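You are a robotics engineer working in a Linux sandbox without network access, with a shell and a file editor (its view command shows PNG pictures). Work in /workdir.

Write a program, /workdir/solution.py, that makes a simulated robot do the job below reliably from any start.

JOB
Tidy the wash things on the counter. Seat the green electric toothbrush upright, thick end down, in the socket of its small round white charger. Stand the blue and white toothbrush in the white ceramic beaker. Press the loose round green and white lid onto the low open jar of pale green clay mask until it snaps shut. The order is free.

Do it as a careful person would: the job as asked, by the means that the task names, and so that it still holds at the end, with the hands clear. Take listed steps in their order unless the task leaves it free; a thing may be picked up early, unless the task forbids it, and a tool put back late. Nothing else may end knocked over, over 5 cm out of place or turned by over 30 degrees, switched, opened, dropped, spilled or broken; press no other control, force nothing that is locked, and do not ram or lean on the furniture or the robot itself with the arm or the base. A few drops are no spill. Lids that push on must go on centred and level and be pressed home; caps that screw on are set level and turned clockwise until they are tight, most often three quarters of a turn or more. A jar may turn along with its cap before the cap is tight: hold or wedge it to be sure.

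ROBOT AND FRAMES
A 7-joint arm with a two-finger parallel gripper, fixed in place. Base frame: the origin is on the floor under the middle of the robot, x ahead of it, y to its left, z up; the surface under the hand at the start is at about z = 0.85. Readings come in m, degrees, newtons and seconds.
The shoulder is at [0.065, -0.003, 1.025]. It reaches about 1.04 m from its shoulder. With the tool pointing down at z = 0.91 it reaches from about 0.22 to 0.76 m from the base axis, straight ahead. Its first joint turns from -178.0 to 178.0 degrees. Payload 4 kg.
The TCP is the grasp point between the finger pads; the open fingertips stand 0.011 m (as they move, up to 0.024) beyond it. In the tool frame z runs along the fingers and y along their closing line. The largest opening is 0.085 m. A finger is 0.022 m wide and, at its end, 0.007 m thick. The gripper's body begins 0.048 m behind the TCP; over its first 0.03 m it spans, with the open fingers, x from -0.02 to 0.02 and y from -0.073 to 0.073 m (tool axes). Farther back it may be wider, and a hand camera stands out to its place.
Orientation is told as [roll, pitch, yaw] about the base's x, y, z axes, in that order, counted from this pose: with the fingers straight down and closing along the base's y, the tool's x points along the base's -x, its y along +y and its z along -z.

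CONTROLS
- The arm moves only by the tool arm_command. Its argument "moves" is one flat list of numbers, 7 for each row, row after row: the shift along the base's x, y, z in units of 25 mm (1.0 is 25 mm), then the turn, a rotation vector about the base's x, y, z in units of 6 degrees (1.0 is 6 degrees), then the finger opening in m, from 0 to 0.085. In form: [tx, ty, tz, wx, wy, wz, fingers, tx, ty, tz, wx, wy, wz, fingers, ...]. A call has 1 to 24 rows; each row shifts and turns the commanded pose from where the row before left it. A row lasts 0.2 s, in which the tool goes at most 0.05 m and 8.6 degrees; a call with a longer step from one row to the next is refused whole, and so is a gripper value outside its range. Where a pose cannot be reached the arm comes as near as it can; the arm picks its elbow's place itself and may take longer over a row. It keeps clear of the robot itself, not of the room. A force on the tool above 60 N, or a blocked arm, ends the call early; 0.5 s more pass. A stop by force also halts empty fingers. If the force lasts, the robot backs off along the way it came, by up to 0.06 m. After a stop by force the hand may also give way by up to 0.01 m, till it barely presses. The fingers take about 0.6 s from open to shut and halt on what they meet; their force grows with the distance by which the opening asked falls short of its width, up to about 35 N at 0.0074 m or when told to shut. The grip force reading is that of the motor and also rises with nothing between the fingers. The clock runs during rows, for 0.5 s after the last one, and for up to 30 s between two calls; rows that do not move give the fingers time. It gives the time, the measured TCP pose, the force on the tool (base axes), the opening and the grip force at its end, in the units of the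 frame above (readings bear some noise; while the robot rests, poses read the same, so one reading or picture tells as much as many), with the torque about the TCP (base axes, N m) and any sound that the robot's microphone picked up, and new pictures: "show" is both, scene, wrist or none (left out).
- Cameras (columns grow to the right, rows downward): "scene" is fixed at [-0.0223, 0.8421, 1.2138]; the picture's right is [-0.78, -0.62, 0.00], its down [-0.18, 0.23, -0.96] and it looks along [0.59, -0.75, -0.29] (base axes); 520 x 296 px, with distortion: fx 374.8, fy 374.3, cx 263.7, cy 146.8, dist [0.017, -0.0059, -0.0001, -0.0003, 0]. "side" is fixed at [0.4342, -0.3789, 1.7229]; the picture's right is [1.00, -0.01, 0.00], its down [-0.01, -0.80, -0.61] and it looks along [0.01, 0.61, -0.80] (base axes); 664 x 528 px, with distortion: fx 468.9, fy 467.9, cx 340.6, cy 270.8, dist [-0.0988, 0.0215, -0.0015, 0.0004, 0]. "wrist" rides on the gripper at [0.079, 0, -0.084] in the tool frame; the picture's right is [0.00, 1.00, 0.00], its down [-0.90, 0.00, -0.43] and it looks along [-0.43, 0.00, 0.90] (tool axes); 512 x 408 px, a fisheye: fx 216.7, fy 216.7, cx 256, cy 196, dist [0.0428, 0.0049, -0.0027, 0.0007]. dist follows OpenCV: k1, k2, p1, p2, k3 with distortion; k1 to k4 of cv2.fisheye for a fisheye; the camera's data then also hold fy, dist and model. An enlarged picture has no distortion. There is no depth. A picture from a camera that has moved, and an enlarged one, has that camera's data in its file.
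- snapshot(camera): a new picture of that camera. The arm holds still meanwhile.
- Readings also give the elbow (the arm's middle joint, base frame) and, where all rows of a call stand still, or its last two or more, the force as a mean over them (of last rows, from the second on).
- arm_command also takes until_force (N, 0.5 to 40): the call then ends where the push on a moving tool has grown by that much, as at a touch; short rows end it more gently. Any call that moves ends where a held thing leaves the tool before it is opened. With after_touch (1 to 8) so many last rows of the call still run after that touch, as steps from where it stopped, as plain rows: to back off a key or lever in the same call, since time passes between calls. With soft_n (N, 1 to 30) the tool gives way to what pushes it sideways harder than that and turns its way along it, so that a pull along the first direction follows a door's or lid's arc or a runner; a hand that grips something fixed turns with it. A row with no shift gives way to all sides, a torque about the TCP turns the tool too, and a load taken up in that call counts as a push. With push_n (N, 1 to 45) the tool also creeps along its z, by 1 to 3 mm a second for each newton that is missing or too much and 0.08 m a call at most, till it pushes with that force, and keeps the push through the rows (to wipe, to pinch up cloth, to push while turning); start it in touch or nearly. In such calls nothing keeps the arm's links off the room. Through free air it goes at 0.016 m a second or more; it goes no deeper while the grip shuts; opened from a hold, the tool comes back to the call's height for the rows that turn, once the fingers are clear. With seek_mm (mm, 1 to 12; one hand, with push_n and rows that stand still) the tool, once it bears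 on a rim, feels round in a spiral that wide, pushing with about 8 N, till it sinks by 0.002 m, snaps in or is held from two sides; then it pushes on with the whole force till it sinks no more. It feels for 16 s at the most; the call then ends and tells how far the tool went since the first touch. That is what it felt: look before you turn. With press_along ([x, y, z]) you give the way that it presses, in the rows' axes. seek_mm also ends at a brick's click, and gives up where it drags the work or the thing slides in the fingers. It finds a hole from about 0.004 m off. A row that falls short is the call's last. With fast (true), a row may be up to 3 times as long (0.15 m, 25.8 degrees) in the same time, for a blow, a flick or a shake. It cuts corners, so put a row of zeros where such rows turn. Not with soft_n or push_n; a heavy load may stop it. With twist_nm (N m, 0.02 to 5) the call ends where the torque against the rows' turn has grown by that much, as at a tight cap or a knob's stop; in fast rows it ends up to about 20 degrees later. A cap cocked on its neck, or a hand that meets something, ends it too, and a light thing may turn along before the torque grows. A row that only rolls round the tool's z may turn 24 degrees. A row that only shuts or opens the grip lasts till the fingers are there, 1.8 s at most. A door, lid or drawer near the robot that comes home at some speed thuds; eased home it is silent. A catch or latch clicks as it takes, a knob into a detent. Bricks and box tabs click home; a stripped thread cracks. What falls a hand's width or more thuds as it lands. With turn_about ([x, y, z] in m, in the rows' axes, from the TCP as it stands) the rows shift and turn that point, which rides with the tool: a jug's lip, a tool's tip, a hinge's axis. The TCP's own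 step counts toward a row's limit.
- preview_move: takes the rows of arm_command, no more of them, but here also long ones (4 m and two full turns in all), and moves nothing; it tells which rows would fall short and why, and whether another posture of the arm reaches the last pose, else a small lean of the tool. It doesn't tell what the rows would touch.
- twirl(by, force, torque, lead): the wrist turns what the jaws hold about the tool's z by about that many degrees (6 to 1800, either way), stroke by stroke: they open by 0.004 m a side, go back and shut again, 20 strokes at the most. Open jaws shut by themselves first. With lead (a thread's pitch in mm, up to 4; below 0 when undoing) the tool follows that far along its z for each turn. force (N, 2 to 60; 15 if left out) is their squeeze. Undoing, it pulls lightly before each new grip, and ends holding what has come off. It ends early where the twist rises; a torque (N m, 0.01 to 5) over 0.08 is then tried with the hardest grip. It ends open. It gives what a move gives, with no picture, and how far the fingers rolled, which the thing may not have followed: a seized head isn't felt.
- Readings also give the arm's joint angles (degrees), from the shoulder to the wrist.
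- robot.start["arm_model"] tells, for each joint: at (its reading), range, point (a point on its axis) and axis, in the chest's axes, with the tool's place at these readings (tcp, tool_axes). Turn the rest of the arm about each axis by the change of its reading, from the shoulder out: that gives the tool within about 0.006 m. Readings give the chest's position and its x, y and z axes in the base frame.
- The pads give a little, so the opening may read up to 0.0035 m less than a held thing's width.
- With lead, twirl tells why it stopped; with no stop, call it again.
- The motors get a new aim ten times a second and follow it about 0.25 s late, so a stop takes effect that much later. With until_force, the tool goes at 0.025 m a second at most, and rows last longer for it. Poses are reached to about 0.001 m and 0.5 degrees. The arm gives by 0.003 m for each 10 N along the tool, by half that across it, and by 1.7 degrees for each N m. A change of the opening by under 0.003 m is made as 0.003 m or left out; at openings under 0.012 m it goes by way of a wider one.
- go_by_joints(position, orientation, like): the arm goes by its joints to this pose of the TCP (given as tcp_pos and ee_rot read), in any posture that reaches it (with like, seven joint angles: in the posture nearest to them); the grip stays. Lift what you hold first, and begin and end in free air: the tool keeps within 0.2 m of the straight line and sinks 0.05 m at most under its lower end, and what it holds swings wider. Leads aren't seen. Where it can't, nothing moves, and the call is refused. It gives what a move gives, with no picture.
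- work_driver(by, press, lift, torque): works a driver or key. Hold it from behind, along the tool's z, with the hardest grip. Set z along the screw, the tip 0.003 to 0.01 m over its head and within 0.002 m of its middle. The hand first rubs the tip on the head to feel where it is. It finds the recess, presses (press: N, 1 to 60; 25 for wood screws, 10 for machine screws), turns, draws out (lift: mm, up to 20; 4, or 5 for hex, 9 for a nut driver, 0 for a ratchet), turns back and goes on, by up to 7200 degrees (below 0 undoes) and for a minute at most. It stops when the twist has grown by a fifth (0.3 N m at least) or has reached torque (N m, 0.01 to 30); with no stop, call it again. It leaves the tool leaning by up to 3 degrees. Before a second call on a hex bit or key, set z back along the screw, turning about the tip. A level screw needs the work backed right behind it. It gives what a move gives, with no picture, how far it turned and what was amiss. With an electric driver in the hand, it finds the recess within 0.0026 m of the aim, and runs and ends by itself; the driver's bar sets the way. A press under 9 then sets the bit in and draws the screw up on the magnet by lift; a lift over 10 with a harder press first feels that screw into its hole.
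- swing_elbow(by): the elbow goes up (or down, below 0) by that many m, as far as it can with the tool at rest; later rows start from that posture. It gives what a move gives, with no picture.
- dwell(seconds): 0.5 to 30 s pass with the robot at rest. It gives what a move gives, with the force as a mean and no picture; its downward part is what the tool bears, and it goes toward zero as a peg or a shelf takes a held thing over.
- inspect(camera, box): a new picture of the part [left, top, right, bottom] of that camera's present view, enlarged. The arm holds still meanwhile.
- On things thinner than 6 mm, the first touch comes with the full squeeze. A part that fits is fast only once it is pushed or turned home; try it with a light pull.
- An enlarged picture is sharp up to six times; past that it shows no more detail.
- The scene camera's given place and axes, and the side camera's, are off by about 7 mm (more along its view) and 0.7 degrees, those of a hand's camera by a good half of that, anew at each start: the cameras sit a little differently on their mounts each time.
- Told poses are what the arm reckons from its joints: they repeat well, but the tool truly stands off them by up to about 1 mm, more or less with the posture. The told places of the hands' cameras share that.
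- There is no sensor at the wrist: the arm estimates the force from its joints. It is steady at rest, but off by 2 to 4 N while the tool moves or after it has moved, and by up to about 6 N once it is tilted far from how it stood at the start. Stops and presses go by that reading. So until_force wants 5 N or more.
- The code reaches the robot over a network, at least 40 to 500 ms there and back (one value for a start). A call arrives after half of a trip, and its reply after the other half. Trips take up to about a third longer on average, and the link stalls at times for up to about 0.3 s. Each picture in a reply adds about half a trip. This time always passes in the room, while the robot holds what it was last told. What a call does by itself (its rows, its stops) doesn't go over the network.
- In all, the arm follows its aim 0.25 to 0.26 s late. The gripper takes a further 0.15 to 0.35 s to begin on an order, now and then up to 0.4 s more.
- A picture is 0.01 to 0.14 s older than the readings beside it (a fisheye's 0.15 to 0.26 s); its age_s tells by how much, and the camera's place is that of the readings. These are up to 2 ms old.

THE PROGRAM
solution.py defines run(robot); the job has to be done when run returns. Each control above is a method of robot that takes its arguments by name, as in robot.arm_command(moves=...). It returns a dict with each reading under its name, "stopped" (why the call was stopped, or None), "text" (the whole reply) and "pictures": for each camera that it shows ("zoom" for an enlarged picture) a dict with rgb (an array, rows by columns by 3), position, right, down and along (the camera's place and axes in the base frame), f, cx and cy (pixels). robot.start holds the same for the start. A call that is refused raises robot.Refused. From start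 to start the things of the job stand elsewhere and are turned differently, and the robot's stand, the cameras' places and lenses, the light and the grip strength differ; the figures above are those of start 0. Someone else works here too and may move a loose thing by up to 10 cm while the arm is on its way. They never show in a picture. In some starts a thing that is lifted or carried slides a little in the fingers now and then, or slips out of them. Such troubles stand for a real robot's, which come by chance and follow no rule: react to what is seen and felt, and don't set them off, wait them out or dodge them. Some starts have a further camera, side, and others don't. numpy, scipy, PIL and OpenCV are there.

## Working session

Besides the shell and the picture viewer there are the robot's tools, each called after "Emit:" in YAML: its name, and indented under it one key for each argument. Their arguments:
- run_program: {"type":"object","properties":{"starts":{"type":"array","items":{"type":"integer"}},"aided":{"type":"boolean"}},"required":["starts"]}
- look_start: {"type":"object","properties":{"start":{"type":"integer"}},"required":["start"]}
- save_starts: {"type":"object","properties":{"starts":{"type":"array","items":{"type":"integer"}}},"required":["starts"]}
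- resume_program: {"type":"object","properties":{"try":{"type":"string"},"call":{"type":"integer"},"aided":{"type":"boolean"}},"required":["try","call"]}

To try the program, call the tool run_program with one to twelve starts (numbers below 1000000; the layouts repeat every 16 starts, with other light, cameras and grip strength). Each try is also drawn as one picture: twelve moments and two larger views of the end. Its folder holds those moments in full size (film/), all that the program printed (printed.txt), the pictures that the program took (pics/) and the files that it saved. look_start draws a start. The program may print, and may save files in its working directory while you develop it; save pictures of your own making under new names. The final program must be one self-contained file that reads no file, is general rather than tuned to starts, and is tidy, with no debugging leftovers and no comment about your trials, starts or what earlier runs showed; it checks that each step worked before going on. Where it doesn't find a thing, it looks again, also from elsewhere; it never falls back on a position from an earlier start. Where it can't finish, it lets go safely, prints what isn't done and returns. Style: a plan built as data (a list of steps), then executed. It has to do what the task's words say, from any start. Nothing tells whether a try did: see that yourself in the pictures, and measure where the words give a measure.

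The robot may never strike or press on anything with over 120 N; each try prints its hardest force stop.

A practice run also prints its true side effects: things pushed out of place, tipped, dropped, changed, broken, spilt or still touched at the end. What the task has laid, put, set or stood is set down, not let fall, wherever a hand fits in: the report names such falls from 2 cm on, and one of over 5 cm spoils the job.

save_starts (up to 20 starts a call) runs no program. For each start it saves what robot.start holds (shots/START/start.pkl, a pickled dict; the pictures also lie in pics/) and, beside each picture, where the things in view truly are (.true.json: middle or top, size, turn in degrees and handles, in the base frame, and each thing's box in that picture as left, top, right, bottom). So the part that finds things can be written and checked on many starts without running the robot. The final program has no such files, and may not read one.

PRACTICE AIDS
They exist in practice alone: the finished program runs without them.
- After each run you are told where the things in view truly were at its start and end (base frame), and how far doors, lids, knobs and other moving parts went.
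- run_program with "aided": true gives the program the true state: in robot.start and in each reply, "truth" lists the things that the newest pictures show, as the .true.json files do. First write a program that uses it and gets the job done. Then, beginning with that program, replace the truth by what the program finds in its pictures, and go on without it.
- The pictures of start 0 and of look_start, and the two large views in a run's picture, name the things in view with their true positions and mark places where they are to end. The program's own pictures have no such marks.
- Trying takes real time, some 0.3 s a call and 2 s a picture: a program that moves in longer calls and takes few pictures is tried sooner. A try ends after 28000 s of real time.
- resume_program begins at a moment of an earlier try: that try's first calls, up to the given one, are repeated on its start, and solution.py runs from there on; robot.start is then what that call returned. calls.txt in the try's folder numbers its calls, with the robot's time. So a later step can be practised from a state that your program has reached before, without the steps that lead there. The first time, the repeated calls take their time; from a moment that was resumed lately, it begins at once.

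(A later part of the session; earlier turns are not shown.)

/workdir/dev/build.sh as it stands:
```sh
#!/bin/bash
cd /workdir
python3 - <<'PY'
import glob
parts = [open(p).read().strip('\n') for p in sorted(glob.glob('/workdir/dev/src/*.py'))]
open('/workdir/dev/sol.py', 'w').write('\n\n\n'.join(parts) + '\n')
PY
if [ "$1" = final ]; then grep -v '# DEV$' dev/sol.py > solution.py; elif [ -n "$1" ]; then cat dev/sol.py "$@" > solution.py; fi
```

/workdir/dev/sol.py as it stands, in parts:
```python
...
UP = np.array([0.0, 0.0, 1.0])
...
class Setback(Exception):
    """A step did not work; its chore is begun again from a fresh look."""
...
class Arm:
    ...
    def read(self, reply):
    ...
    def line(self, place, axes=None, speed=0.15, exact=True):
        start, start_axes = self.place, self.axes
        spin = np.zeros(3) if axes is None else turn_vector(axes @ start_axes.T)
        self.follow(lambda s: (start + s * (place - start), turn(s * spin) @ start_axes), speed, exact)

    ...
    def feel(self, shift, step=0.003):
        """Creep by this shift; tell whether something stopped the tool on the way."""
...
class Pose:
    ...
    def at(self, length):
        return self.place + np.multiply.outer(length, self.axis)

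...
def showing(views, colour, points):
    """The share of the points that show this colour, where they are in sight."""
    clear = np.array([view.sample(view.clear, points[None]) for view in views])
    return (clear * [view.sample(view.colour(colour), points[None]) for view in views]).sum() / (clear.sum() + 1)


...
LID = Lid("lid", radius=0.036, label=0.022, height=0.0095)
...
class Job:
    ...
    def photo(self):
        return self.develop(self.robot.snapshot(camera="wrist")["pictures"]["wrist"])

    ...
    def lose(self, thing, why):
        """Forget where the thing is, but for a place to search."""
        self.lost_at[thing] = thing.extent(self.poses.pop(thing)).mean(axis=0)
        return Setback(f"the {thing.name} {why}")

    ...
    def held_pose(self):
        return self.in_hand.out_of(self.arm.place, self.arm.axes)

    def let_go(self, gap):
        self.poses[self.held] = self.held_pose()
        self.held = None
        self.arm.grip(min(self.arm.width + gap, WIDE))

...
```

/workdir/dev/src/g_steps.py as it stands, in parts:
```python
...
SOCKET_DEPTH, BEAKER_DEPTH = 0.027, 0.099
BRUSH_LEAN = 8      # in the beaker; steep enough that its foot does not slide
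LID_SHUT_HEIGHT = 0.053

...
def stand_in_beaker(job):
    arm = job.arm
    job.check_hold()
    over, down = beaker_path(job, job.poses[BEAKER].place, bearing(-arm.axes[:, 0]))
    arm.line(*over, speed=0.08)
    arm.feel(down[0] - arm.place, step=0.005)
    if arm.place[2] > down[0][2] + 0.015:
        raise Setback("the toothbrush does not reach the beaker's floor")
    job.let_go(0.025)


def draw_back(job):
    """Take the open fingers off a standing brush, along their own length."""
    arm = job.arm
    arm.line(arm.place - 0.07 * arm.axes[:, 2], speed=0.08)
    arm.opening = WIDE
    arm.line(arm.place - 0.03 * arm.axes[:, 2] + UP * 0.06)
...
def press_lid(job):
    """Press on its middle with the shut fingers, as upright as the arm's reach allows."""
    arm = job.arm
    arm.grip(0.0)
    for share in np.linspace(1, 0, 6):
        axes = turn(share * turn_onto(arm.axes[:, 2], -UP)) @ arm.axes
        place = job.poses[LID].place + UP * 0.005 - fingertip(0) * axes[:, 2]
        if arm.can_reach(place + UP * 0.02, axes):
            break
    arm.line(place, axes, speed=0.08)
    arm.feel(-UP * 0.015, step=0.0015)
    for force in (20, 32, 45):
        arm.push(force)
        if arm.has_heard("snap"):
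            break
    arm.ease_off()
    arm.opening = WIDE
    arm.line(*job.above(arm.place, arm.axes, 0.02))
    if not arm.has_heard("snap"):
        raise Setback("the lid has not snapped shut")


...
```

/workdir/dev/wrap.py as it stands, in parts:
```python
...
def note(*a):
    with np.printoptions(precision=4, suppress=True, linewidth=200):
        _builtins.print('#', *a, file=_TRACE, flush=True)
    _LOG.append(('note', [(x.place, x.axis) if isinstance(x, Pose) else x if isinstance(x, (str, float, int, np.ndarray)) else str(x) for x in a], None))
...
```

```bash
cd /workdir/dev && cat src/e_things.py; sed -n 20,58p src/f_job.py; cat wrap.py st.sh tr.sh
```

```text
# ----------------------------------------------------------------------------------------------------------- the things

@dataclass
class Pose:
    """A brush's foot and the way to its head, or the middle of a round thing's top and its upward axis."""
    place: np.ndarray
    axis: np.ndarray
    fit: float = 0.0    # how well it matches the pictures

    def at(self, length):
        return self.place + np.multiply.outer(length, self.axis)

    def is_near(self, other, distance, angle):
        return np.linalg.norm(self.place - other.place) < distance and angle_between(self.axis, other.axis) < angle

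    def into(self, place, axes):
        """The same pose, told in the frame of a tool that stands so."""
        return Pose((self.place - place) @ axes, self.axis @ axes)

    def out_of(self, place, axes):
        return Pose(place + axes @ self.place, axes @ self.axis)


def correlate(image, kernel):
    return cv2.filter2D(np.asarray(image, np.float32), -1, np.asarray(kernel, np.float32),
                        borderType=cv2.BORDER_CONSTANT)


def pooled(views, grid, z, measure):
    """The mean of measure(view) over the views, weighted by how well each sees the grid's cells at this height."""
    points = grid.points(z)
    total, weights = 0.0, 0.01
    for view in views:
        steepness = unit(view.place - points)[..., 2]
        weight = blur(view.sample(view.clear, points), 0.008 / grid.step) ** 4 * ramp(steepness, 0.3, 0.9)
        total, weights = total + weight * measure(view), weights + weight
    return total / weights


def patch_under(view, mask, seeds):
    """The connected patch of the mask on which most of the seed points lie."""
    patches = ndimage.label(mask)[0]
    under = ndimage.map_coordinates(patches, view.pixels(seeds).T[::-1], order=0)
    return patches == (np.bincount(under[under > 0]).argmax() if under.any() else -1)


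def outline(view, mask, seeds, contrast):
    """The rays along the edge of the patch of the mask that lies on the seed points."""
    patch = patch_under(view, ndimage.binary_opening(ndimage.binary_fill_holes(mask), iterations=2), seeds)
    edge = np.argwhere(patch & ~ndimage.binary_erosion(patch) & ndimage.binary_erosion(view.clear > 0, iterations=4))
    outward = -unit(np.stack(np.gradient(blur(patch, 3.0)), -1)[tuple(edge.T)] + 1e-9)
    steps = np.linspace(-4, 4, 33)
    across = edge[:, None] + steps[:, None] * outward[:, None]
    levels = ndimage.map_coordinates(blur(contrast, 1.0), across.transpose(2, 0, 1), order=3)
    steepest = steps[np.gradient(levels, axis=1).argmin(axis=1)]
    return view.rays((edge + steepest[:, None] * outward)[:, ::-1])


def fit_pose(thing, views, guess, bounds):
    """The thing's pose near the guess that fits its outlines and the residuals of bounds(pose), or None."""
    outlines = []
    for view in views:
        rays = thing.outline(view, guess)
        rays = rays[np.abs(thing.misfit(guess, view.place, rays)) < 0.025]
        outlines.append((view.place, rays[::len(rays) * len(views) // 250 + 1]))
    count = sum(len(rays) for _, rays in outlines)
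    if count < 60:
        return None
    sideways = across_axis(guess.axis)
    fine = max(0.0005, 0.7 * np.linalg.norm(guess.place - views[0].place) / views[0].focal[0])

    def pose_of(values):
        axis = unit(guess.axis + values[3:5] * 0.02 @ sideways)
        return Pose(guess.at(thing.middle) + values[:3] * 0.001 - thing.middle * axis, axis)

    def gaps(values):
        return np.concatenate([thing.misfit(pose_of(values), *seen) for seen in outlines]) - values[5] * thing.fringe

    def residuals(values, tolerance):
        off = gaps(values) / tolerance
        return np.r_[np.sign(off) * np.sqrt(np.log1p(off ** 2) * 60 / count), bounds(pose_of(values)), values[5]]

    values = np.zeros(6)
    for tolerance in (0.003, fine):
        values = least_squares(residuals, values, args=(tolerance,), max_nfev=40, xtol=1e-4, ftol=1e-4).x
    left, pose = np.abs(gaps(values)), pose_of(values)
    pose.fit = np.exp(-(left / (2 * fine)) ** 2).sum() / max(np.sum(left < 0.008), 0.6 * count)
    note("fit", values, "quality", round(pose.fit, 2), "of", count)  # DEV
    return pose if pose.fit > 0.55 and abs(values[5]) < 3 else None


def best_fit(poses):
    return max(filter(None, poses), key=lambda pose: pose.fit, default=None)


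def showing(views, colour, points):
    """The share of the points that show this colour, where they are in sight."""
    clear = np.array([view.sample(view.clear, points[None]) for view in views])
    return (clear * [view.sample(view.colour(colour), points[None]) for view in views]).sum() / (clear.sum() + 1)


@dataclass(frozen=True)
class Brush:
    """A toothbrush, known by its coloured part; lengths count from its foot."""
    name: str
    colour: str         # that tells it from other things
    tint: str           # that it keeps in any light
    profile: tuple      # (length, radius) along the coloured part
    length: float
    height: float       # of its axis, when it lies on the counter
    fringe: float       # how unsure its radius is, from whichever side it is seen
    play = 0.003        # how far its axis may stray between the pads

    @property
    def middle(self):
        return (self.profile[0][0] + self.profile[-1][0]) / 2

    def spine(self, pose):
        return pose.at(np.linspace(self.profile[0][0], self.profile[-1][0], 15))

    def find(self, views, grid, counter):
        """The score and pose of the best match for the brush lying flat on the counter."""
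        z = counter + self.height
        coloured, white = (pooled(views, grid, z, lambda view: view.sample(view.colour(name), grid.points(z)))
                           for name in (self.colour, "white"))
        lengths, radii = np.transpose(self.profile)
        middle = self.middle
        offsets = Grid([0, 0], self.length - middle, grid.step).points(0)
        best = (0.0, None)
        for angle in range(0, 360, 6):
            along, across = offsets @ heading(angle) + middle, np.abs(offsets @ heading(angle + 90))
            beyond_ends = np.abs(along - middle) + lengths[0] - middle
            outside = np.maximum(across - np.interp(along, lengths, radii), beyond_ends)
            body, flank = outside < 0, (outside > 0.003) & (outside < 0.012)
            neck = (along > lengths[-1]) & (along < self.length - 0.02) & (across < 0.003)
            score = (correlate(coloured, body / body.sum() - 1.5 * flank / flank.sum())
                     * (0.6 + 0.4 * correlate(white, neck / neck.sum())))
            if score.max() > best[0]:
                centre = at_height(grid.origin + peak(score) * grid.step, z)
                best = (score.max(), Pose(centre - middle * heading(angle), heading(angle)))
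        return best

    def search(self, views, spot, counter):
        """The brush's pose however it lies or leans, from where its colour meets in the views."""
        grid = Grid(spot, 0.28, 0.004)
        space = np.stack([grid.points(z) for z in counter + np.arange(0.002, 0.17, grid.step)])
        points = space.reshape(-1, *space.shape[2:])
        seen = np.array([view.sample(view.clear, points) for view in views])
        hits = (seen * [view.sample(view.colour(self.colour), points) for view in views]).sum(axis=0)
        clumps = ndimage.label(((hits > 1.7) & (hits > 0.7 * seen.sum(axis=0))).reshape(space.shape[:3]))[0]
        sizes = np.bincount(clumps.ravel())[1:]
        poses = []
        for clump in np.argsort(-sizes)[:min(5, np.sum(sizes > 20))]:
            cloud = space[clumps == clump + 1]
            for way in np.outer([1, -1], np.linalg.eigh(np.cov(cloud.T))[1][:, -1]):
                pose = fit_pose(self, views, Pose(cloud.mean(axis=0) - self.middle * way, way),
                                lambda pose: np.minimum(pose.at([0, self.length])[:, 2] - counter - 0.003, 0) / 0.001)
                if pose and showing(views, self.tint, self.spine(pose)) > 0.35:
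                    neck = pose.at(np.linspace(self.profile[-1][0] + 0.03, self.length - 0.02, 15))
                    note("candidate", pose, "spine", showing(views, self.tint, self.spine(pose)), "neck", showing(views, "white", neck))  # DEV
                    pose.fit += 0.3 * showing(views, "white", neck)
                    poses.append(pose)
        pose = best_fit(poses)
        if pose and np.abs(self.spine(pose)[:, 2] - counter - self.height).max() < 0.007:
            return Pose(at_height(pose.place, counter + self.height), heading(bearing(pose.axis)))
        return pose

    def extent(self, pose):
        return (self.spine(pose)[:, None] + 0.025 * SIX_WAYS).reshape(-1, 3)

    def outline(self, view, guess):
        red, green, blue = view.rgb.transpose(2, 0, 1)
        seeds = (self.spine(guess)[:, None] + 0.006 * SIX_WAYS).reshape(-1, 3)
        return outline(view, view.colour(self.tint) > 0.5, seeds, np.maximum(green, blue) - red)

    def misfit(self, pose, origin, rays):
        """By how much each ray misses the coloured part; below zero where it cuts it."""
        corners = np.array([(self.profile[0][0], 0), *self.profile, (self.profile[-1][0], 0)])
        normals = unit(np.diff(corners, axis=0))[:, ::-1] * [-1, 1]
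        offset = origin - pose.place
        slant, ahead, start = (rays @ pose.axis)[:, None], (rays @ offset)[:, None], offset @ pose.axis
        nearest = (slant * start - ahead) / np.maximum(1 - slant ** 2, 1e-3)
        for span in (0.04, 0.005, 0.0006):
            ranges = nearest + np.linspace(-span, span, 17)
            along = start + ranges * slant
            radial = np.sqrt(np.abs(offset @ offset + 2 * ranges * ahead + ranges ** 2 - along ** 2))
            gaps = (np.dstack([along, radial]) @ normals.T - (corners[1:] * normals).sum(axis=1)).max(axis=2)
            nearest = np.take_along_axis(ranges, gaps.argmin(axis=1)[:, None], axis=1)
        return gaps.min(axis=1)

    def measure(self, view, last):
        """The exact pose of the brush, which lies as high and as steep as it did."""
        def bounds(pose):
            return np.r_[(pose.at(self.middle) - last.at(self.middle))[2] / 0.0001, (pose.axis - last.axis)[2] / 0.001]

        pose = fit_pose(self, [view], last, bounds)
        tinted_or_hidden = blur(np.maximum(view.colour(self.tint), 1 - view.clear), 3.0)
        note("ends", pose and view.sample(tinted_or_hidden, self.spine(pose)[None, [1, -2]]))  # DEV
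        return pose if pose and view.sample(tinted_or_hidden, self.spine(pose)[None, [1, -2]]).min() > 0.2 else None

    def body(self, pose):
        lengths = np.linspace(0, self.length, 24)
        radii = np.interp(lengths, *np.transpose(self.profile))
        return np.concatenate([circle(pose.at(length), pose.axis, radius, 8) for length, radius in zip(lengths, radii)])

    def discs(self, pose):
        """The room that it takes up: the middles of the tops of upright columns, and their radius."""
        return pose.at(np.linspace(0.01, self.length - 0.01, 12)) + UP * 0.012, 0.012


@dataclass(frozen=True)
class Cup:
    """An upright round thing that is open at the top, known by its bright rim."""
    name: str
    colour: str         # as seen in its mouth
    inner: float
    outer: float
    height: float
    girth: float        # its largest radius

    def rim(self, view, grid, z):
        """For each cell, how well the picture's edges follow a rim that is centred there."""
        light = blur(np.log(view.sample(view.rgb[..., 2].copy(), grid.points(z)) + 20.0), 0.8)
        slopes = np.gradient(light)
        size = np.sqrt(slopes[0] ** 2 + slopes[1] ** 2 + 0.03 ** 2)
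        middle, half = (self.inner + self.outer) / 2, max((self.outer - self.inner) / 2, 1.2 * grid.step)
        score = 0.0
        for radius, sign in ((middle - half, 0.6), (middle + half, -0.4)):
            ring = grid.ring(radius - grid.step / 2, radius + grid.step / 2)
            outward = (np.indices(ring.shape) - len(ring) // 2) * grid.step / radius
            score = score + sign * sum(correlate(slope / size, ring * way) for slope, way in zip(slopes, outward))
        return score

    def find(self, views, grid, counter):
        z = counter + self.height

        def likeness(view):
            mouth = view.colour(self.colour)
            body = view.sample(np.maximum(mouth, view.colour("white")), grid.points(counter + self.height / 2))
            filled = correlate(body, grid.ring(-1, 0.85 * self.girth))
            alone = 1 - correlate(body, grid.ring(self.girth + 0.006, self.girth + 0.016))
            inside = correlate(view.sample(mouth, grid.points(z)), grid.ring(-1, self.inner))
            return (ramp(self.rim(view, grid, z), 0, 0.7) * ramp(filled, 0.3, 0.9) * ramp(alone, 0.1, 0.4)
                    * ramp(inside, 0.05, 0.4))

        score = pooled(views, grid, z, likeness)
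        return score.max(), Pose(at_height(grid.origin + peak(score) * grid.step, z), UP)

    def search(self, views, spot, counter):
        score, pose = self.find(views, Grid(spot, 0.28, 0.002), counter)
        return pose if score > LIKENESS[self] else None

    def extent(self, pose):
        return circle(pose.place, pose.axis, self.girth + 0.012, 12)

    def measure(self, view, guess):
        grid = Grid(guess.place, self.outer + 0.010, 0.0004)
        score = self.rim(view, grid, guess.place[2]) * (np.linalg.norm(grid.xy - guess.place[:2], axis=2) < 0.008)
        note("rim", self.name, score.max().round(2))  # DEV
        if score.max() < 0.4:
            return None
        return Pose(at_height(grid.origin + peak(score) * grid.step, guess.place[2]), UP)

    def discs(self, pose):
        return pose.place[None], self.girth


@dataclass(frozen=True)
class Lid:
    """A flat green lid with a round white label; upside down it is a plain green dish."""
    name: str
    radius: float
    label: float
    height: float
    fringe, play = 0.00002, 0.010

    @property
    def middle(self):
        return -self.height / 2

    def find(self, views, grid, counter):
        z = counter + self.height
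        green = pooled(views, grid, z, lambda view: view.sample(view.colour("green"), grid.points(z)))
        score = (correlate(green, grid.ring(self.label + 0.002, self.radius - 0.001))
                 - correlate(green, grid.ring(self.radius + 0.004, self.radius + 0.012))
                 - 0.15 * correlate(green, grid.ring(-1, self.label)))
        return score.max(), Pose(at_height(grid.origin + peak(score) * grid.step, z), UP)

    def search(self, views, spot, counter):
        """The lid's pose either way up, on the counter or on something."""
        finds = [self.find(views, Grid(spot, 0.28, 0.002), counter + rise) for rise in (0, 0.016, 0.033, 0.05)]
        centre = max(finds, key=lambda found: found[0])[1].at(self.middle)
        way = UP if showing(views, "greenish", circle(centre, UP, 0.012, 20)) < 0.6 else -UP
        pose = fit_pose(self, views, Pose(centre - self.middle * way, way), lambda pose: pose.axis[:2] / 0.3)
        if pose and self.body(pose)[:, 2].max() < counter + self.height + 0.005:
            way = UP * np.sign(pose.axis[2])
            return Pose(at_height(pose.at(self.middle), counter - self.middle) - self.middle * way, way)
        return pose

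    def extent(self, pose):
        return circle(pose.at(self.middle), pose.axis, self.radius + 0.015, 12)

    def outline(self, view, guess):
        """The label's edge, or from underneath the whole lid's."""
        seeds = circle(guess.place, guess.axis, self.label / 2, 12)
        if (view.place - guess.place) @ guess.axis < 0:
            return outline(view, view.colour("greenish") > 0.5, seeds, view.rgb[..., 1] - view.rgb[..., 0])
        ring = patch_under(view, view.colour("green") > 0.3, circle(guess.place, guess.axis, 0.8 * self.radius, 24))
        whole = np.zeros(ring.shape, np.uint8)
        if ring.any():
            cv2.fillConvexPoly(whole, cv2.convexHull(cv2.findNonZero(ring.astype(np.uint8))), 1)
        label = ndimage.binary_closing(whole * (view.colour("greenish") < 0.5), iterations=2)
        return outline(view, label, seeds, view.rgb[..., 0])

    def misfit(self, pose, origin, rays):
        """By how much each ray misses that edge."""
        def off_axis(centre):
            ranges = (centre - origin) @ pose.axis / (rays @ pose.axis)
            return np.linalg.norm(origin + rays * ranges[:, None] - centre, axis=1)

        if (origin - pose.place) @ pose.axis < 0:
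            return np.minimum(off_axis(pose.place) + 0.003, off_axis(pose.at(-self.height)) + 0.0006) - self.radius
        return off_axis(pose.place) - self.label

    def measure(self, view, last):
        """The exact pose of the lid, which lies as high and as level as it did."""
        return fit_pose(self, [view], last,
                        lambda pose: np.r_[(pose.place[2] - last.place[2]) / 0.0001, (pose.axis - last.axis) / 0.002])

    def body(self, pose):
        return np.concatenate([circle(pose.at(-depth), pose.axis, radius, 24)
                               for depth in (0, self.height) for radius in (self.radius / 2, self.radius)])

    def discs(self, pose):
        return at_height(pose.place, self.body(pose)[:, 2].max())[None], self.radius


ELECTRIC = Brush("electric toothbrush", "mint", "greenish", length=0.228, height=0.014, fringe=0.0005,
                 profile=((0.0, 0.0125), (0.003, 0.0143), (0.090, 0.0140), (0.146, 0.0116), (0.1527, 0.0078)))
MANUAL = Brush("blue and white toothbrush", "blue", "blue", length=0.190, height=0.005, fringe=0.0012,
               profile=((0.024, 0.0072), (0.045, 0.0075), (0.065, 0.0073), (0.094, 0.0052)))
CHARGER = Cup("charger", "white", inner=0.0175, outer=0.0197, height=0.040, girth=0.029)
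BEAKER = Cup("beaker", "white", inner=0.034, outer=0.038, height=0.105, girth=0.038)
JAR = Cup("jar", "clay", inner=0.0307, outer=0.032, height=0.049, girth=0.032)
LID = Lid("lid", radius=0.036, label=0.022, height=0.0095)
LIKENESS = {ELECTRIC: 0.6, MANUAL: 0.5, CHARGER: 0.5, BEAKER: 0.5, JAR: 0.35, LID: 0.5}     # least scores of find


class Clutter:
    """What else stands on the counter: low where it is dark brown (a tray), otherwise as tall as a glass."""
    LOW, TALL = 0.024, 0.100

    def __init__(self, views, grid, counter, on_counter, poses):
        def covered(height, hides, least):
            points = grid.points(counter + height)
            share = pooled(views, grid, counter + height, lambda view: view.sample(hides(view), points))
            return ndimage.binary_opening((blur(share, 1.0) > 0.6) & others, grid.ring(-1, least / 2) > 0)

        def not_stone(view):
            return 1 - view.colour("stone") * ramp(view.speckle, 0.15, 0.3)

        others = on_counter.copy()
        for thing, pose in poses.items():
            tops, radius = thing.discs(pose)
            for top in tops:
                others &= np.linalg.norm(grid.xy - top[:2], axis=2) > radius + 0.008
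        # Glass is all but invisible, so whatever has a broad pale foot counts as tall.
        tall = (covered(0.045, lambda view: not_stone(view) * (1 - view.colour("brown")), 0.012)
                | covered(0.0, lambda view: view.colour("white"), 0.04))
        low = covered(0.01, not_stone, 0.02)
        self.grid, self.counter = grid, counter
        self.distances = [(ndimage.distance_transform_edt(~taken) - ndimage.distance_transform_edt(taken)) * grid.step
                          for taken in (low, tall)]

    def room(self, points, poses, wary):
        """The least distance from the points to the low clutter, the tall, and each given thing; below zero inside.

        Wary, it keeps off the counter too, and reckons with tall things on the low ones.
        """
        def least(beside, over):
            outside = np.hypot(np.maximum(beside, 0), np.maximum(over, 0))
            return (outside + np.minimum(np.maximum(beside, over), 0)).min()

        cells, heights = self.grid.cell(points).T, points[:, 2] - self.counter
        rooms = [least(ndimage.map_coordinates(distance, cells, order=1, mode="nearest"), heights - height)
                 for distance, height in zip(self.distances, (self.TALL if wary else self.LOW, self.TALL))]
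        for thing, pose in poses.items():
            tops, radius = thing.discs(pose)
            offsets = points - tops[:, None]
            rooms.append(least(np.hypot(offsets[..., 0], offsets[..., 1]) - radius, offsets[..., 2]))
        return np.array(rooms + [heights.min()] * wary)



@dataclass(frozen=True)
class BrushGrip(Grip):
    """The hand leans over the brush's head, so that it still points downward once the brush is upright."""
    lengths: tuple      # where the pads may close, best first
    leans: tuple        # best first
    handle: tuple       # more lengths, for makeshift grips

    def choices(self, pose):
        """Each as (length, lean, roll about the brush, turn of the hand), with its drawback."""
        ways = [*itertools.product(self.lengths, self.leans, [0]),
                *itertools.product((self.lengths[0], *self.handle), (0, 15), (0, 180)),
                *itertools.product(self.handle, (30, 45), (0, 180))]
        rolls = range(-180, 180, 20) if abs(pose.axis[2]) > 0.7 else range(-24, 25, 8)
        return [((length, lean, roll, spin),
                 0.1 * (self.lengths[0] - length) + 2e-4 * abs(self.leans[0] - lean) + 5e-5 * spin)
                for length, lean, spin in ways for roll in rolls]

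    def tool_pose(self, pose, choice, counter):
        length, lean, roll, spin = choice
        level = heading(bearing(pose.axis) + 90)
        axes = np.column_stack([-pose.axis, level, np.cross(level, pose.axis)])
        axes = axes @ turn([roll, 0, 0]) @ turn([0, 0, spin]) @ turn([0, lean, 0])
        return self.off_counter(pose.at(length) - 0.014 * axes[:, 2], axes, counter)

    def serves(self, job, pose, choice):
        length, lean, _, spin = choice
        return length in self.lengths and lean in self.leans and not spin

    def laying_axes(self, in_hand, yaw):
        return tool_axes(yaw, np.degrees(np.arctan(in_hand.axis[2] / in_hand.axis[0])))


@dataclass(frozen=True)
class LidGrip(Grip):
    """The pads close on the lid's rim. Upside down, it is taken with a low hand and stood on edge, to tip over."""
    low_lean, tipping_lean = 60, -50

    def choices(self, pose):


import pickle as _pickle, time as _time, builtins as _builtins, traceback as _traceback
_LOG = []
_TRACE = open('trace.txt', 'w')
_NAMES = ('electric toothbrush', 'toothbrush', 'clay mask jar', 'charging cup', 'brush mug', 'lid')
def print(text):
    _builtins.print(text.split('yet: ')[-1].replace('electric toothbrush', 'EB').replace('blue and white toothbrush', 'MB')[:70])
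def note(*a):
    with np.printoptions(precision=4, suppress=True, linewidth=200):
        _builtins.print('#', *a, file=_TRACE, flush=True)
    _LOG.append(('note', [(x.place, x.axis) if isinstance(x, Pose) else x if isinstance(x, (str, float, int, np.ndarray)) else str(x) for x in a], None))
class _Spy:
    def __init__(self, robot):
        self._r = robot; self.start = robot.start; self.Refused = robot.Refused; self.seen = {}
        _LOG.append(('start', {}, dict(robot.start)))
    def __getattr__(self, name):
        def call(**kw):
            try:
                r = getattr(self._r, name)(**kw)
            except self.Refused as e:
                note('REFUSED', name, e); raise
            _LOG.append((name, kw, dict(r)))
            opts = {k: v for k, v in kw.items() if k != 'moves' and name != 'go_by_joints'}
            text = ' '.join(l for l in r['text'].split('\n') if not l.startswith(('chest', 'elbow', 'joints allow', 'torque', 'mean force')))
            for a, b in (('tcp_pos: ', ''), ('ee_rot: ', ''), ('grip_width:', 'w'), ('grip_force:', 'g'), ('joint angles:', 'q'), ('force:', 'F'), (', ', ' ')): text = text.replace(a, b)
            _builtins.print(len(_LOG) - 1, name[:4], len(kw.get('moves', [])) // 7, opts or '', text[:420], file=_TRACE, flush=True)
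            for t in r.get('truth') or []:
                if t['name'] in _NAMES and (t['name'] != 'lid' or t['size'][0] > 0.05):
                    now = (t.get('centre', t.get('top')), t.get('yaw'), t.get('tilt'))
                    if self.seen.get(t['name']) != now:
                        self.seen[t['name']] = now
                        _builtins.print('   TRUE', t['name'], *now, file=_TRACE, flush=True)
                elif t['name'] in ('tumbler', 'hair dryer', 'guest tray', 'mouthwash bottle', 'nail brush') or 'bottle' in t['name']:
                    known = self.seen.setdefault('other ' + t['name'], [])
                    gaps = [np.linalg.norm(np.subtract(t['centre'], k)) for k in known]
                    if not gaps or (min(gaps) > 0.06 and t['name'] == 'tumbler' and len(known) < 2): known.append(t['centre'])
                    elif min(gaps) > 0.0018:
                        known[int(np.argmin(gaps))] = t['centre']
                        _builtins.print('   NUDGED', t['name'], t['centre'], round(min(gaps), 3), file=_TRACE, flush=True)
            r = dict(r); r.pop('truth', None)
            return r
        return call
_run = run
def run(robot):
    try:
        _run(_Spy(robot))
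    finally:
        _pickle.dump([e for e in _LOG if e[0] != 'note' or True], open('calls.pkl', 'wb'))
#!/bin/bash
for d in "$@"; do echo -n "$d: "; grep -n "STEP\|SETBACK\|REFUSED\|RECOVER\|NUDGED" /workdir/runs/$d/trace.txt | sed 's/# STEP //; s/# SETBACK/!!/' | sed "s,electric toothbrush,EB,; s,blue and white toothbrush,MB," | tr '\n' ';' | cut -c1-1500; echo; done
#!/bin/bash
# tr.sh run from to [width]
sed -n "$2,$3p" /workdir/runs/$1/trace.txt | grep -v " snap 0\| prev [0-9]*  every\| insp 0" | sed 's/Pose(place=array(//; s/axis=array(//; s/  */ /g; s/, / /g; s/\[ /[/g; s/the force on the tool changed.*/TOUCH/; s/ q \[[^]]*\]//; s/ g [0-9.]*//; s/ arm_//' | cut -c1-${4:-190}
```

```bash
cd /workdir/dev && cp -r src src_v4 && python3 - <<'PY'
p='src/g_steps.py'
s=open(p).read()
s=s.replace("BRUSH_LEAN = 8      # in the beaker; steep enough that its foot does not slide\n","BRUSH_LEAN = 10     # from upright, as it is set down in the beaker\n")
old='''    if arm.place[2] > down[0][2] + 0.015:
        raise Setback("the toothbrush does not reach the beaker's floor")
    job.let_go(0.025)
'''
new='''    if arm.place[2] > down[0][2] + 0.015:
        raise Setback("the toothbrush does not reach the beaker's floor")
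    low_handle = job.held_pose().at(np.linspace(0.028, 0.040, 5))
    bare = showing([job.photo()], "blue", low_handle)
    note("low handle showing", bare)  # DEV
    if bare > 0.5:
        arm.line(*over, speed=0.08)
        raise Setback("the beaker's wall is not round the toothbrush")
    job.let_go(0.025)
'''
assert old in s
s=s.replace(old,new)
old='''    arm.feel(-UP * 0.015, step=0.0015)
    for force'''
new='''    if not arm.feel(-UP * 0.020, step=0.0015):
        raise job.lose(LID, "is not felt under the fingertips")
    for force'''
assert old in s
s=s.replace(old,new)
open(p,'w').write(s)
PY
./build.sh dev/wrap.py; ls ../runs | tail -30; grep -h -A4 "STEP press_lid" ../runs/01[467]*/trace.txt | grep "until_force" | cut -c1-260 | head -40
```

```text
015_start119
016_start60
016_start61
016_start62
016_start63
016_start66
016_start67
016_start69
016_start75
017_start49
017_start60
017_start66
017_start69
018_start200
018_start201
018_start202
018_start203
018_start204
018_start205
018_start206
018_start207
018_start208
018_start209
018_start210
018_start211
019_start75
020_start75
021_start50
022_start59
023_start36
278 arm_ 10 {'until_force': 10} t: 193.2 [0.5962 -0.1121 0.928] [0.0 0.1 124.5] F [0.2 0.8 2.9] w 0.0 g 14.5 q [-15.8 38.0 -7.1 74.7 4.8 67.5 -47.2] stopped in row 10: the force on the tool changed by as much as was asked; the commanded pose now lies on the ro
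212 arm_ 10 {'until_force': 10} t: 176.7 [0.5274 -0.0519 0.928] [0.0 -0.1 24.5] F [-0.4 -0.8 0.6] w 0.0 g 25.9 q [-2.1 28.1 6.7 92.3 -3.7 59.8 -145.7] stopped in row 8: the force on the tool changed by as much as was asked; the commanded pose now lies on the r
215 arm_ 10 {'until_force': 10} t: 165.2 [0.361 -0.4707 0.929] [0.2 0.0 -22.8] F [1.2 -1.2 1.5] w 0.0 g 11.1 q [-49.2 39.5 15.9 72.2 -10.9 69.9 -137.4] stopped in row 8: the force on the tool changed by as much as was asked; the commanded pose now lies on the 
331 arm_ 10 {'until_force': 10} t: 226.2 [0.6425 0.188 0.9281] [-0.1 0.1 -103.8] F [-0.1 -0.5 1.3] w 0.0 g 11.4 q [2.4 52.3 -39.4 55.8 30.4 80.7 41.8] stopped in row 10: the force on the tool changed by as much as was asked; the commanded pose now lies on the 
213 arm_ 10 {'until_force': 10} t: 159.0 [0.5903 -0.0364 0.9281] [0.1 0.2 -93.6] F [-1.4 0.0 0.5] w 0.0 g 27.9 q [-25.9 41.9 -40.4 77.7 27.2 70.2 70.0] stopped in row 9: the force on the tool changed by as much as was asked; the commanded pose now lies on the 
462 arm_ 10 {'until_force': 10} t: 412.6 [0.4696 0.3447 0.9288] [0.1 0.0 -9.1] F [0.4 0.4 2.6] w 0.0 g 26.6 q [18.5 42.2 -40.3 76.8 27.3 70.6 110.6] stopped in row 8: the force on the tool changed by as much as was asked; the commanded pose now lies on the row
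313 arm_ 10 {'until_force': 10} t: 281.6 [0.6261 0.0048 0.9281] [0.2 0.0 -89.9] F [-0.8 -0.2 1.0] w 0.0 g 32.2 q [-16.4 44.5 -33.9 69.4 24.1 72.7 73.3] stopped in row 9: the force on the tool changed by as much as was asked; the commanded pose now lies on the 
212 arm_ 10 {'until_force': 10} t: 157.7 [0.3227 -0.6556 0.9296] [-0.6 -9.7 11.6] F [-0.1 2.3 2.3] w 0.0 g 12.9 q [-74.2 66.4 -14.2 17.0 3.6 95.0 -99.4] stopped in row 10: the force on the tool changed by as much as was asked; the commanded pose now lies on th
547 arm_ 10 {'until_force': 10} t: 375.5 [0.625 0.0055 0.9281] [-0.1 0.0 -74.9] F [0.0 -1.4 1.1] w 0.0 g 22.4 q [-25.6 53.3 -60.4 68.8 44.8 81.3 75.6] stopped in row 9: the force on the tool changed by as much as was asked; the commanded pose now lies on the r
216 arm_ 10 {'until_force': 10} t: 180.0 [0.2727 0.3679 0.9283] [-0.2 -0.1 8.5] F [-0.6 0.2 0.3] w 0.0 g 29.0 q [16.8 45.4 -75.3 99.3 46.1 73.2 85.3] stopped in row 8: the force on the tool changed by as much as was asked; the commanded pose now lies on the ro
342 arm_ 10 {'until_force': 10} t: 239.8 [0.5592 -0.0405 0.9278] [0.0 -0.1 -49.4] F [-0.7 -0.6 3.2] w 0.0 g 23.5 q [-26.9 37.3 -37.6 84.7 23.9 66.2 115.8] stopped in row 8: the force on the tool changed by as much as was asked; the commanded pose now lies on t
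328 arm_ 10 {'until_force': 10} t: 312.8 [0.3829 -0.3925 0.9281] [0.3 0.0 89.7] F [-1.5 0.4 2.0] w 0.0 g 20.2 q [-32.1 34.8 30.7 84.6 -18.3 65.8 -24.5] stopped in row 9: the force on the tool changed by as much as was asked; the commanded pose now lies on the 
215 arm_ 10 {'until_force': 10} t: 173.7 [0.6666 0.0555 0.9281] [0.2 0.4 -115.2] F [0.6 -0.4 0.7] w 0.0 g 27.0 q [1.2 46.5 -8.7 58.4 6.3 75.1 56.1] stopped in row 10: the force on the tool changed by as much as was asked; the commanded pose now lies on the row
241 arm_ 10 {'until_force': 10} t: 198.1 [0.343 -0.4752 0.9277] [0.4 -0.2 21.0] F [0.0 0.4 0.7] w 0.0 g 28.9 q [-51.7 38.8 14.3 73.5 -9.8 69.2 -92.4] stopped in row 9: the force on the tool changed by as much as was asked; the commanded pose now lies on the ro
264 arm_ 10 {'until_force': 10} t: 230.0 [0.4662 -0.4085 0.9267] [0.1 0.1 -146.1] F [-0.3 0.1 2.8] w 0.0 g 14.0 q [-52.8 42.6 -14.9 67.3 10.5 71.3 72.2] stopped in row 9: the force on the tool changed by as much as was asked; the commanded pose now lies on the
271 arm_ 10 {'until_force': 10} t: 187.8 [0.6116 -0.1625 0.9281] [0.1 0.0 30.2] F [-1.3 -0.9 1.2] w 0.0 g 15.9 q [-4.4 42.5 24.3 68.4 -17.0 72.6 -121.8] stopped in row 9: the force on the tool changed by as much as was asked; the commanded pose now lies on the
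216 arm_ 10 {'until_force': 10} t: 182.7 [0.3594 -0.4708 0.9277] [0.0 0.0 -22.5] F [-0.2 -0.5 2.1] w 0.0 g 30.0 q [-46.8 39.7 20.4 72.9 -13.7 69.8 -134.9] stopped in row 9: the force on the tool changed by as much as was asked; the commanded pose now lies on t
300 arm_ 10 {'until_force': 10} t: 223.3 [0.643 0.1879 0.9283] [0.2 0.3 -103.7] F [-1.8 -0.7 -1.6] w 0.0 g 14.8 q [6.2 49.6 -28.0 56.5 21.3 77.9 46.5] stopped in row 10: the force on the tool changed by as much as was asked; the commanded pose now lies on the 
215 arm_ 10 {'until_force': 10} t: 160.0 [0.4703 0.3453 0.9282] [-0.3 0.0 -8.6] F [-1.7 -0.2 0.5] w 0.0 g 22.2 q [24.1 39.8 -29.3 76.5 19.9 69.0 116.5] stopped in row 9: the force on the tool changed by as much as was asked; the commanded pose now lies on the 
279 arm_ 10 {'until_force': 10} t: 223.8 [0.3836 -0.3933 0.9282] [0.0 0.0 -91.2] F [0.4 -0.1 -0.1] w 0.0 g 19.0 q [-55.4 33.3 -7.7 83.5 4.6 63.6 135.7] stopped in row 8: the force on the tool changed by as much as was asked; the commanded pose now lies on the 
606 arm_ 10 {'until_force': 10} t: 469.9 [0.5278 -0.053 0.928] [0.1 -0.3 99.0] F [-2.3 1.1 -0.1] w 0.0 g 25.4 q [10.7 29.5 26.6 92.5 -14.8 61.6 -60.9] stopped in row 8: the force on the tool changed by as much as was asked; the commanded pose now lies on the r
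723 arm_ 10 {'until_force': 10} t: 506.6 [0.6667 0.0559 0.9281] [0.0 -0.4 94.6] F [0.1 1.1 1.2] w 0.0 g 26.8 q [3.4 46.5 -3.4 57.7 2.1 75.8 -91.7] stopped in row 9: the force on the tool changed by as much as was asked; the commanded pose now lies on the row's
558 arm_ 10 {'until_force': 10} t: 410.6 [0.3601 -0.4717 0.9279] [0.0 -0.3 82.4] F [0.3 0.0 1.5] w 0.0 g 29.7 q [-47.8 39.9 18.8 72.1 -12.8 70.3 -30.7] stopped in row 10: the force on the tool changed by as much as was asked; the commanded pose now lies on the
564 arm_ 10 {'until_force': 10} t: 392.5 [0.4688 0.3445 0.9281] [0.0 0.0 171.2] F [-0.2 -0.7 1.1] w 0.0 g 22.2 q [34.3 36.6 -10.0 77.6 6.5 66.4 -53.7] stopped in row 9: the force on the tool changed by as much as was asked; the commanded pose now lies on the r
```

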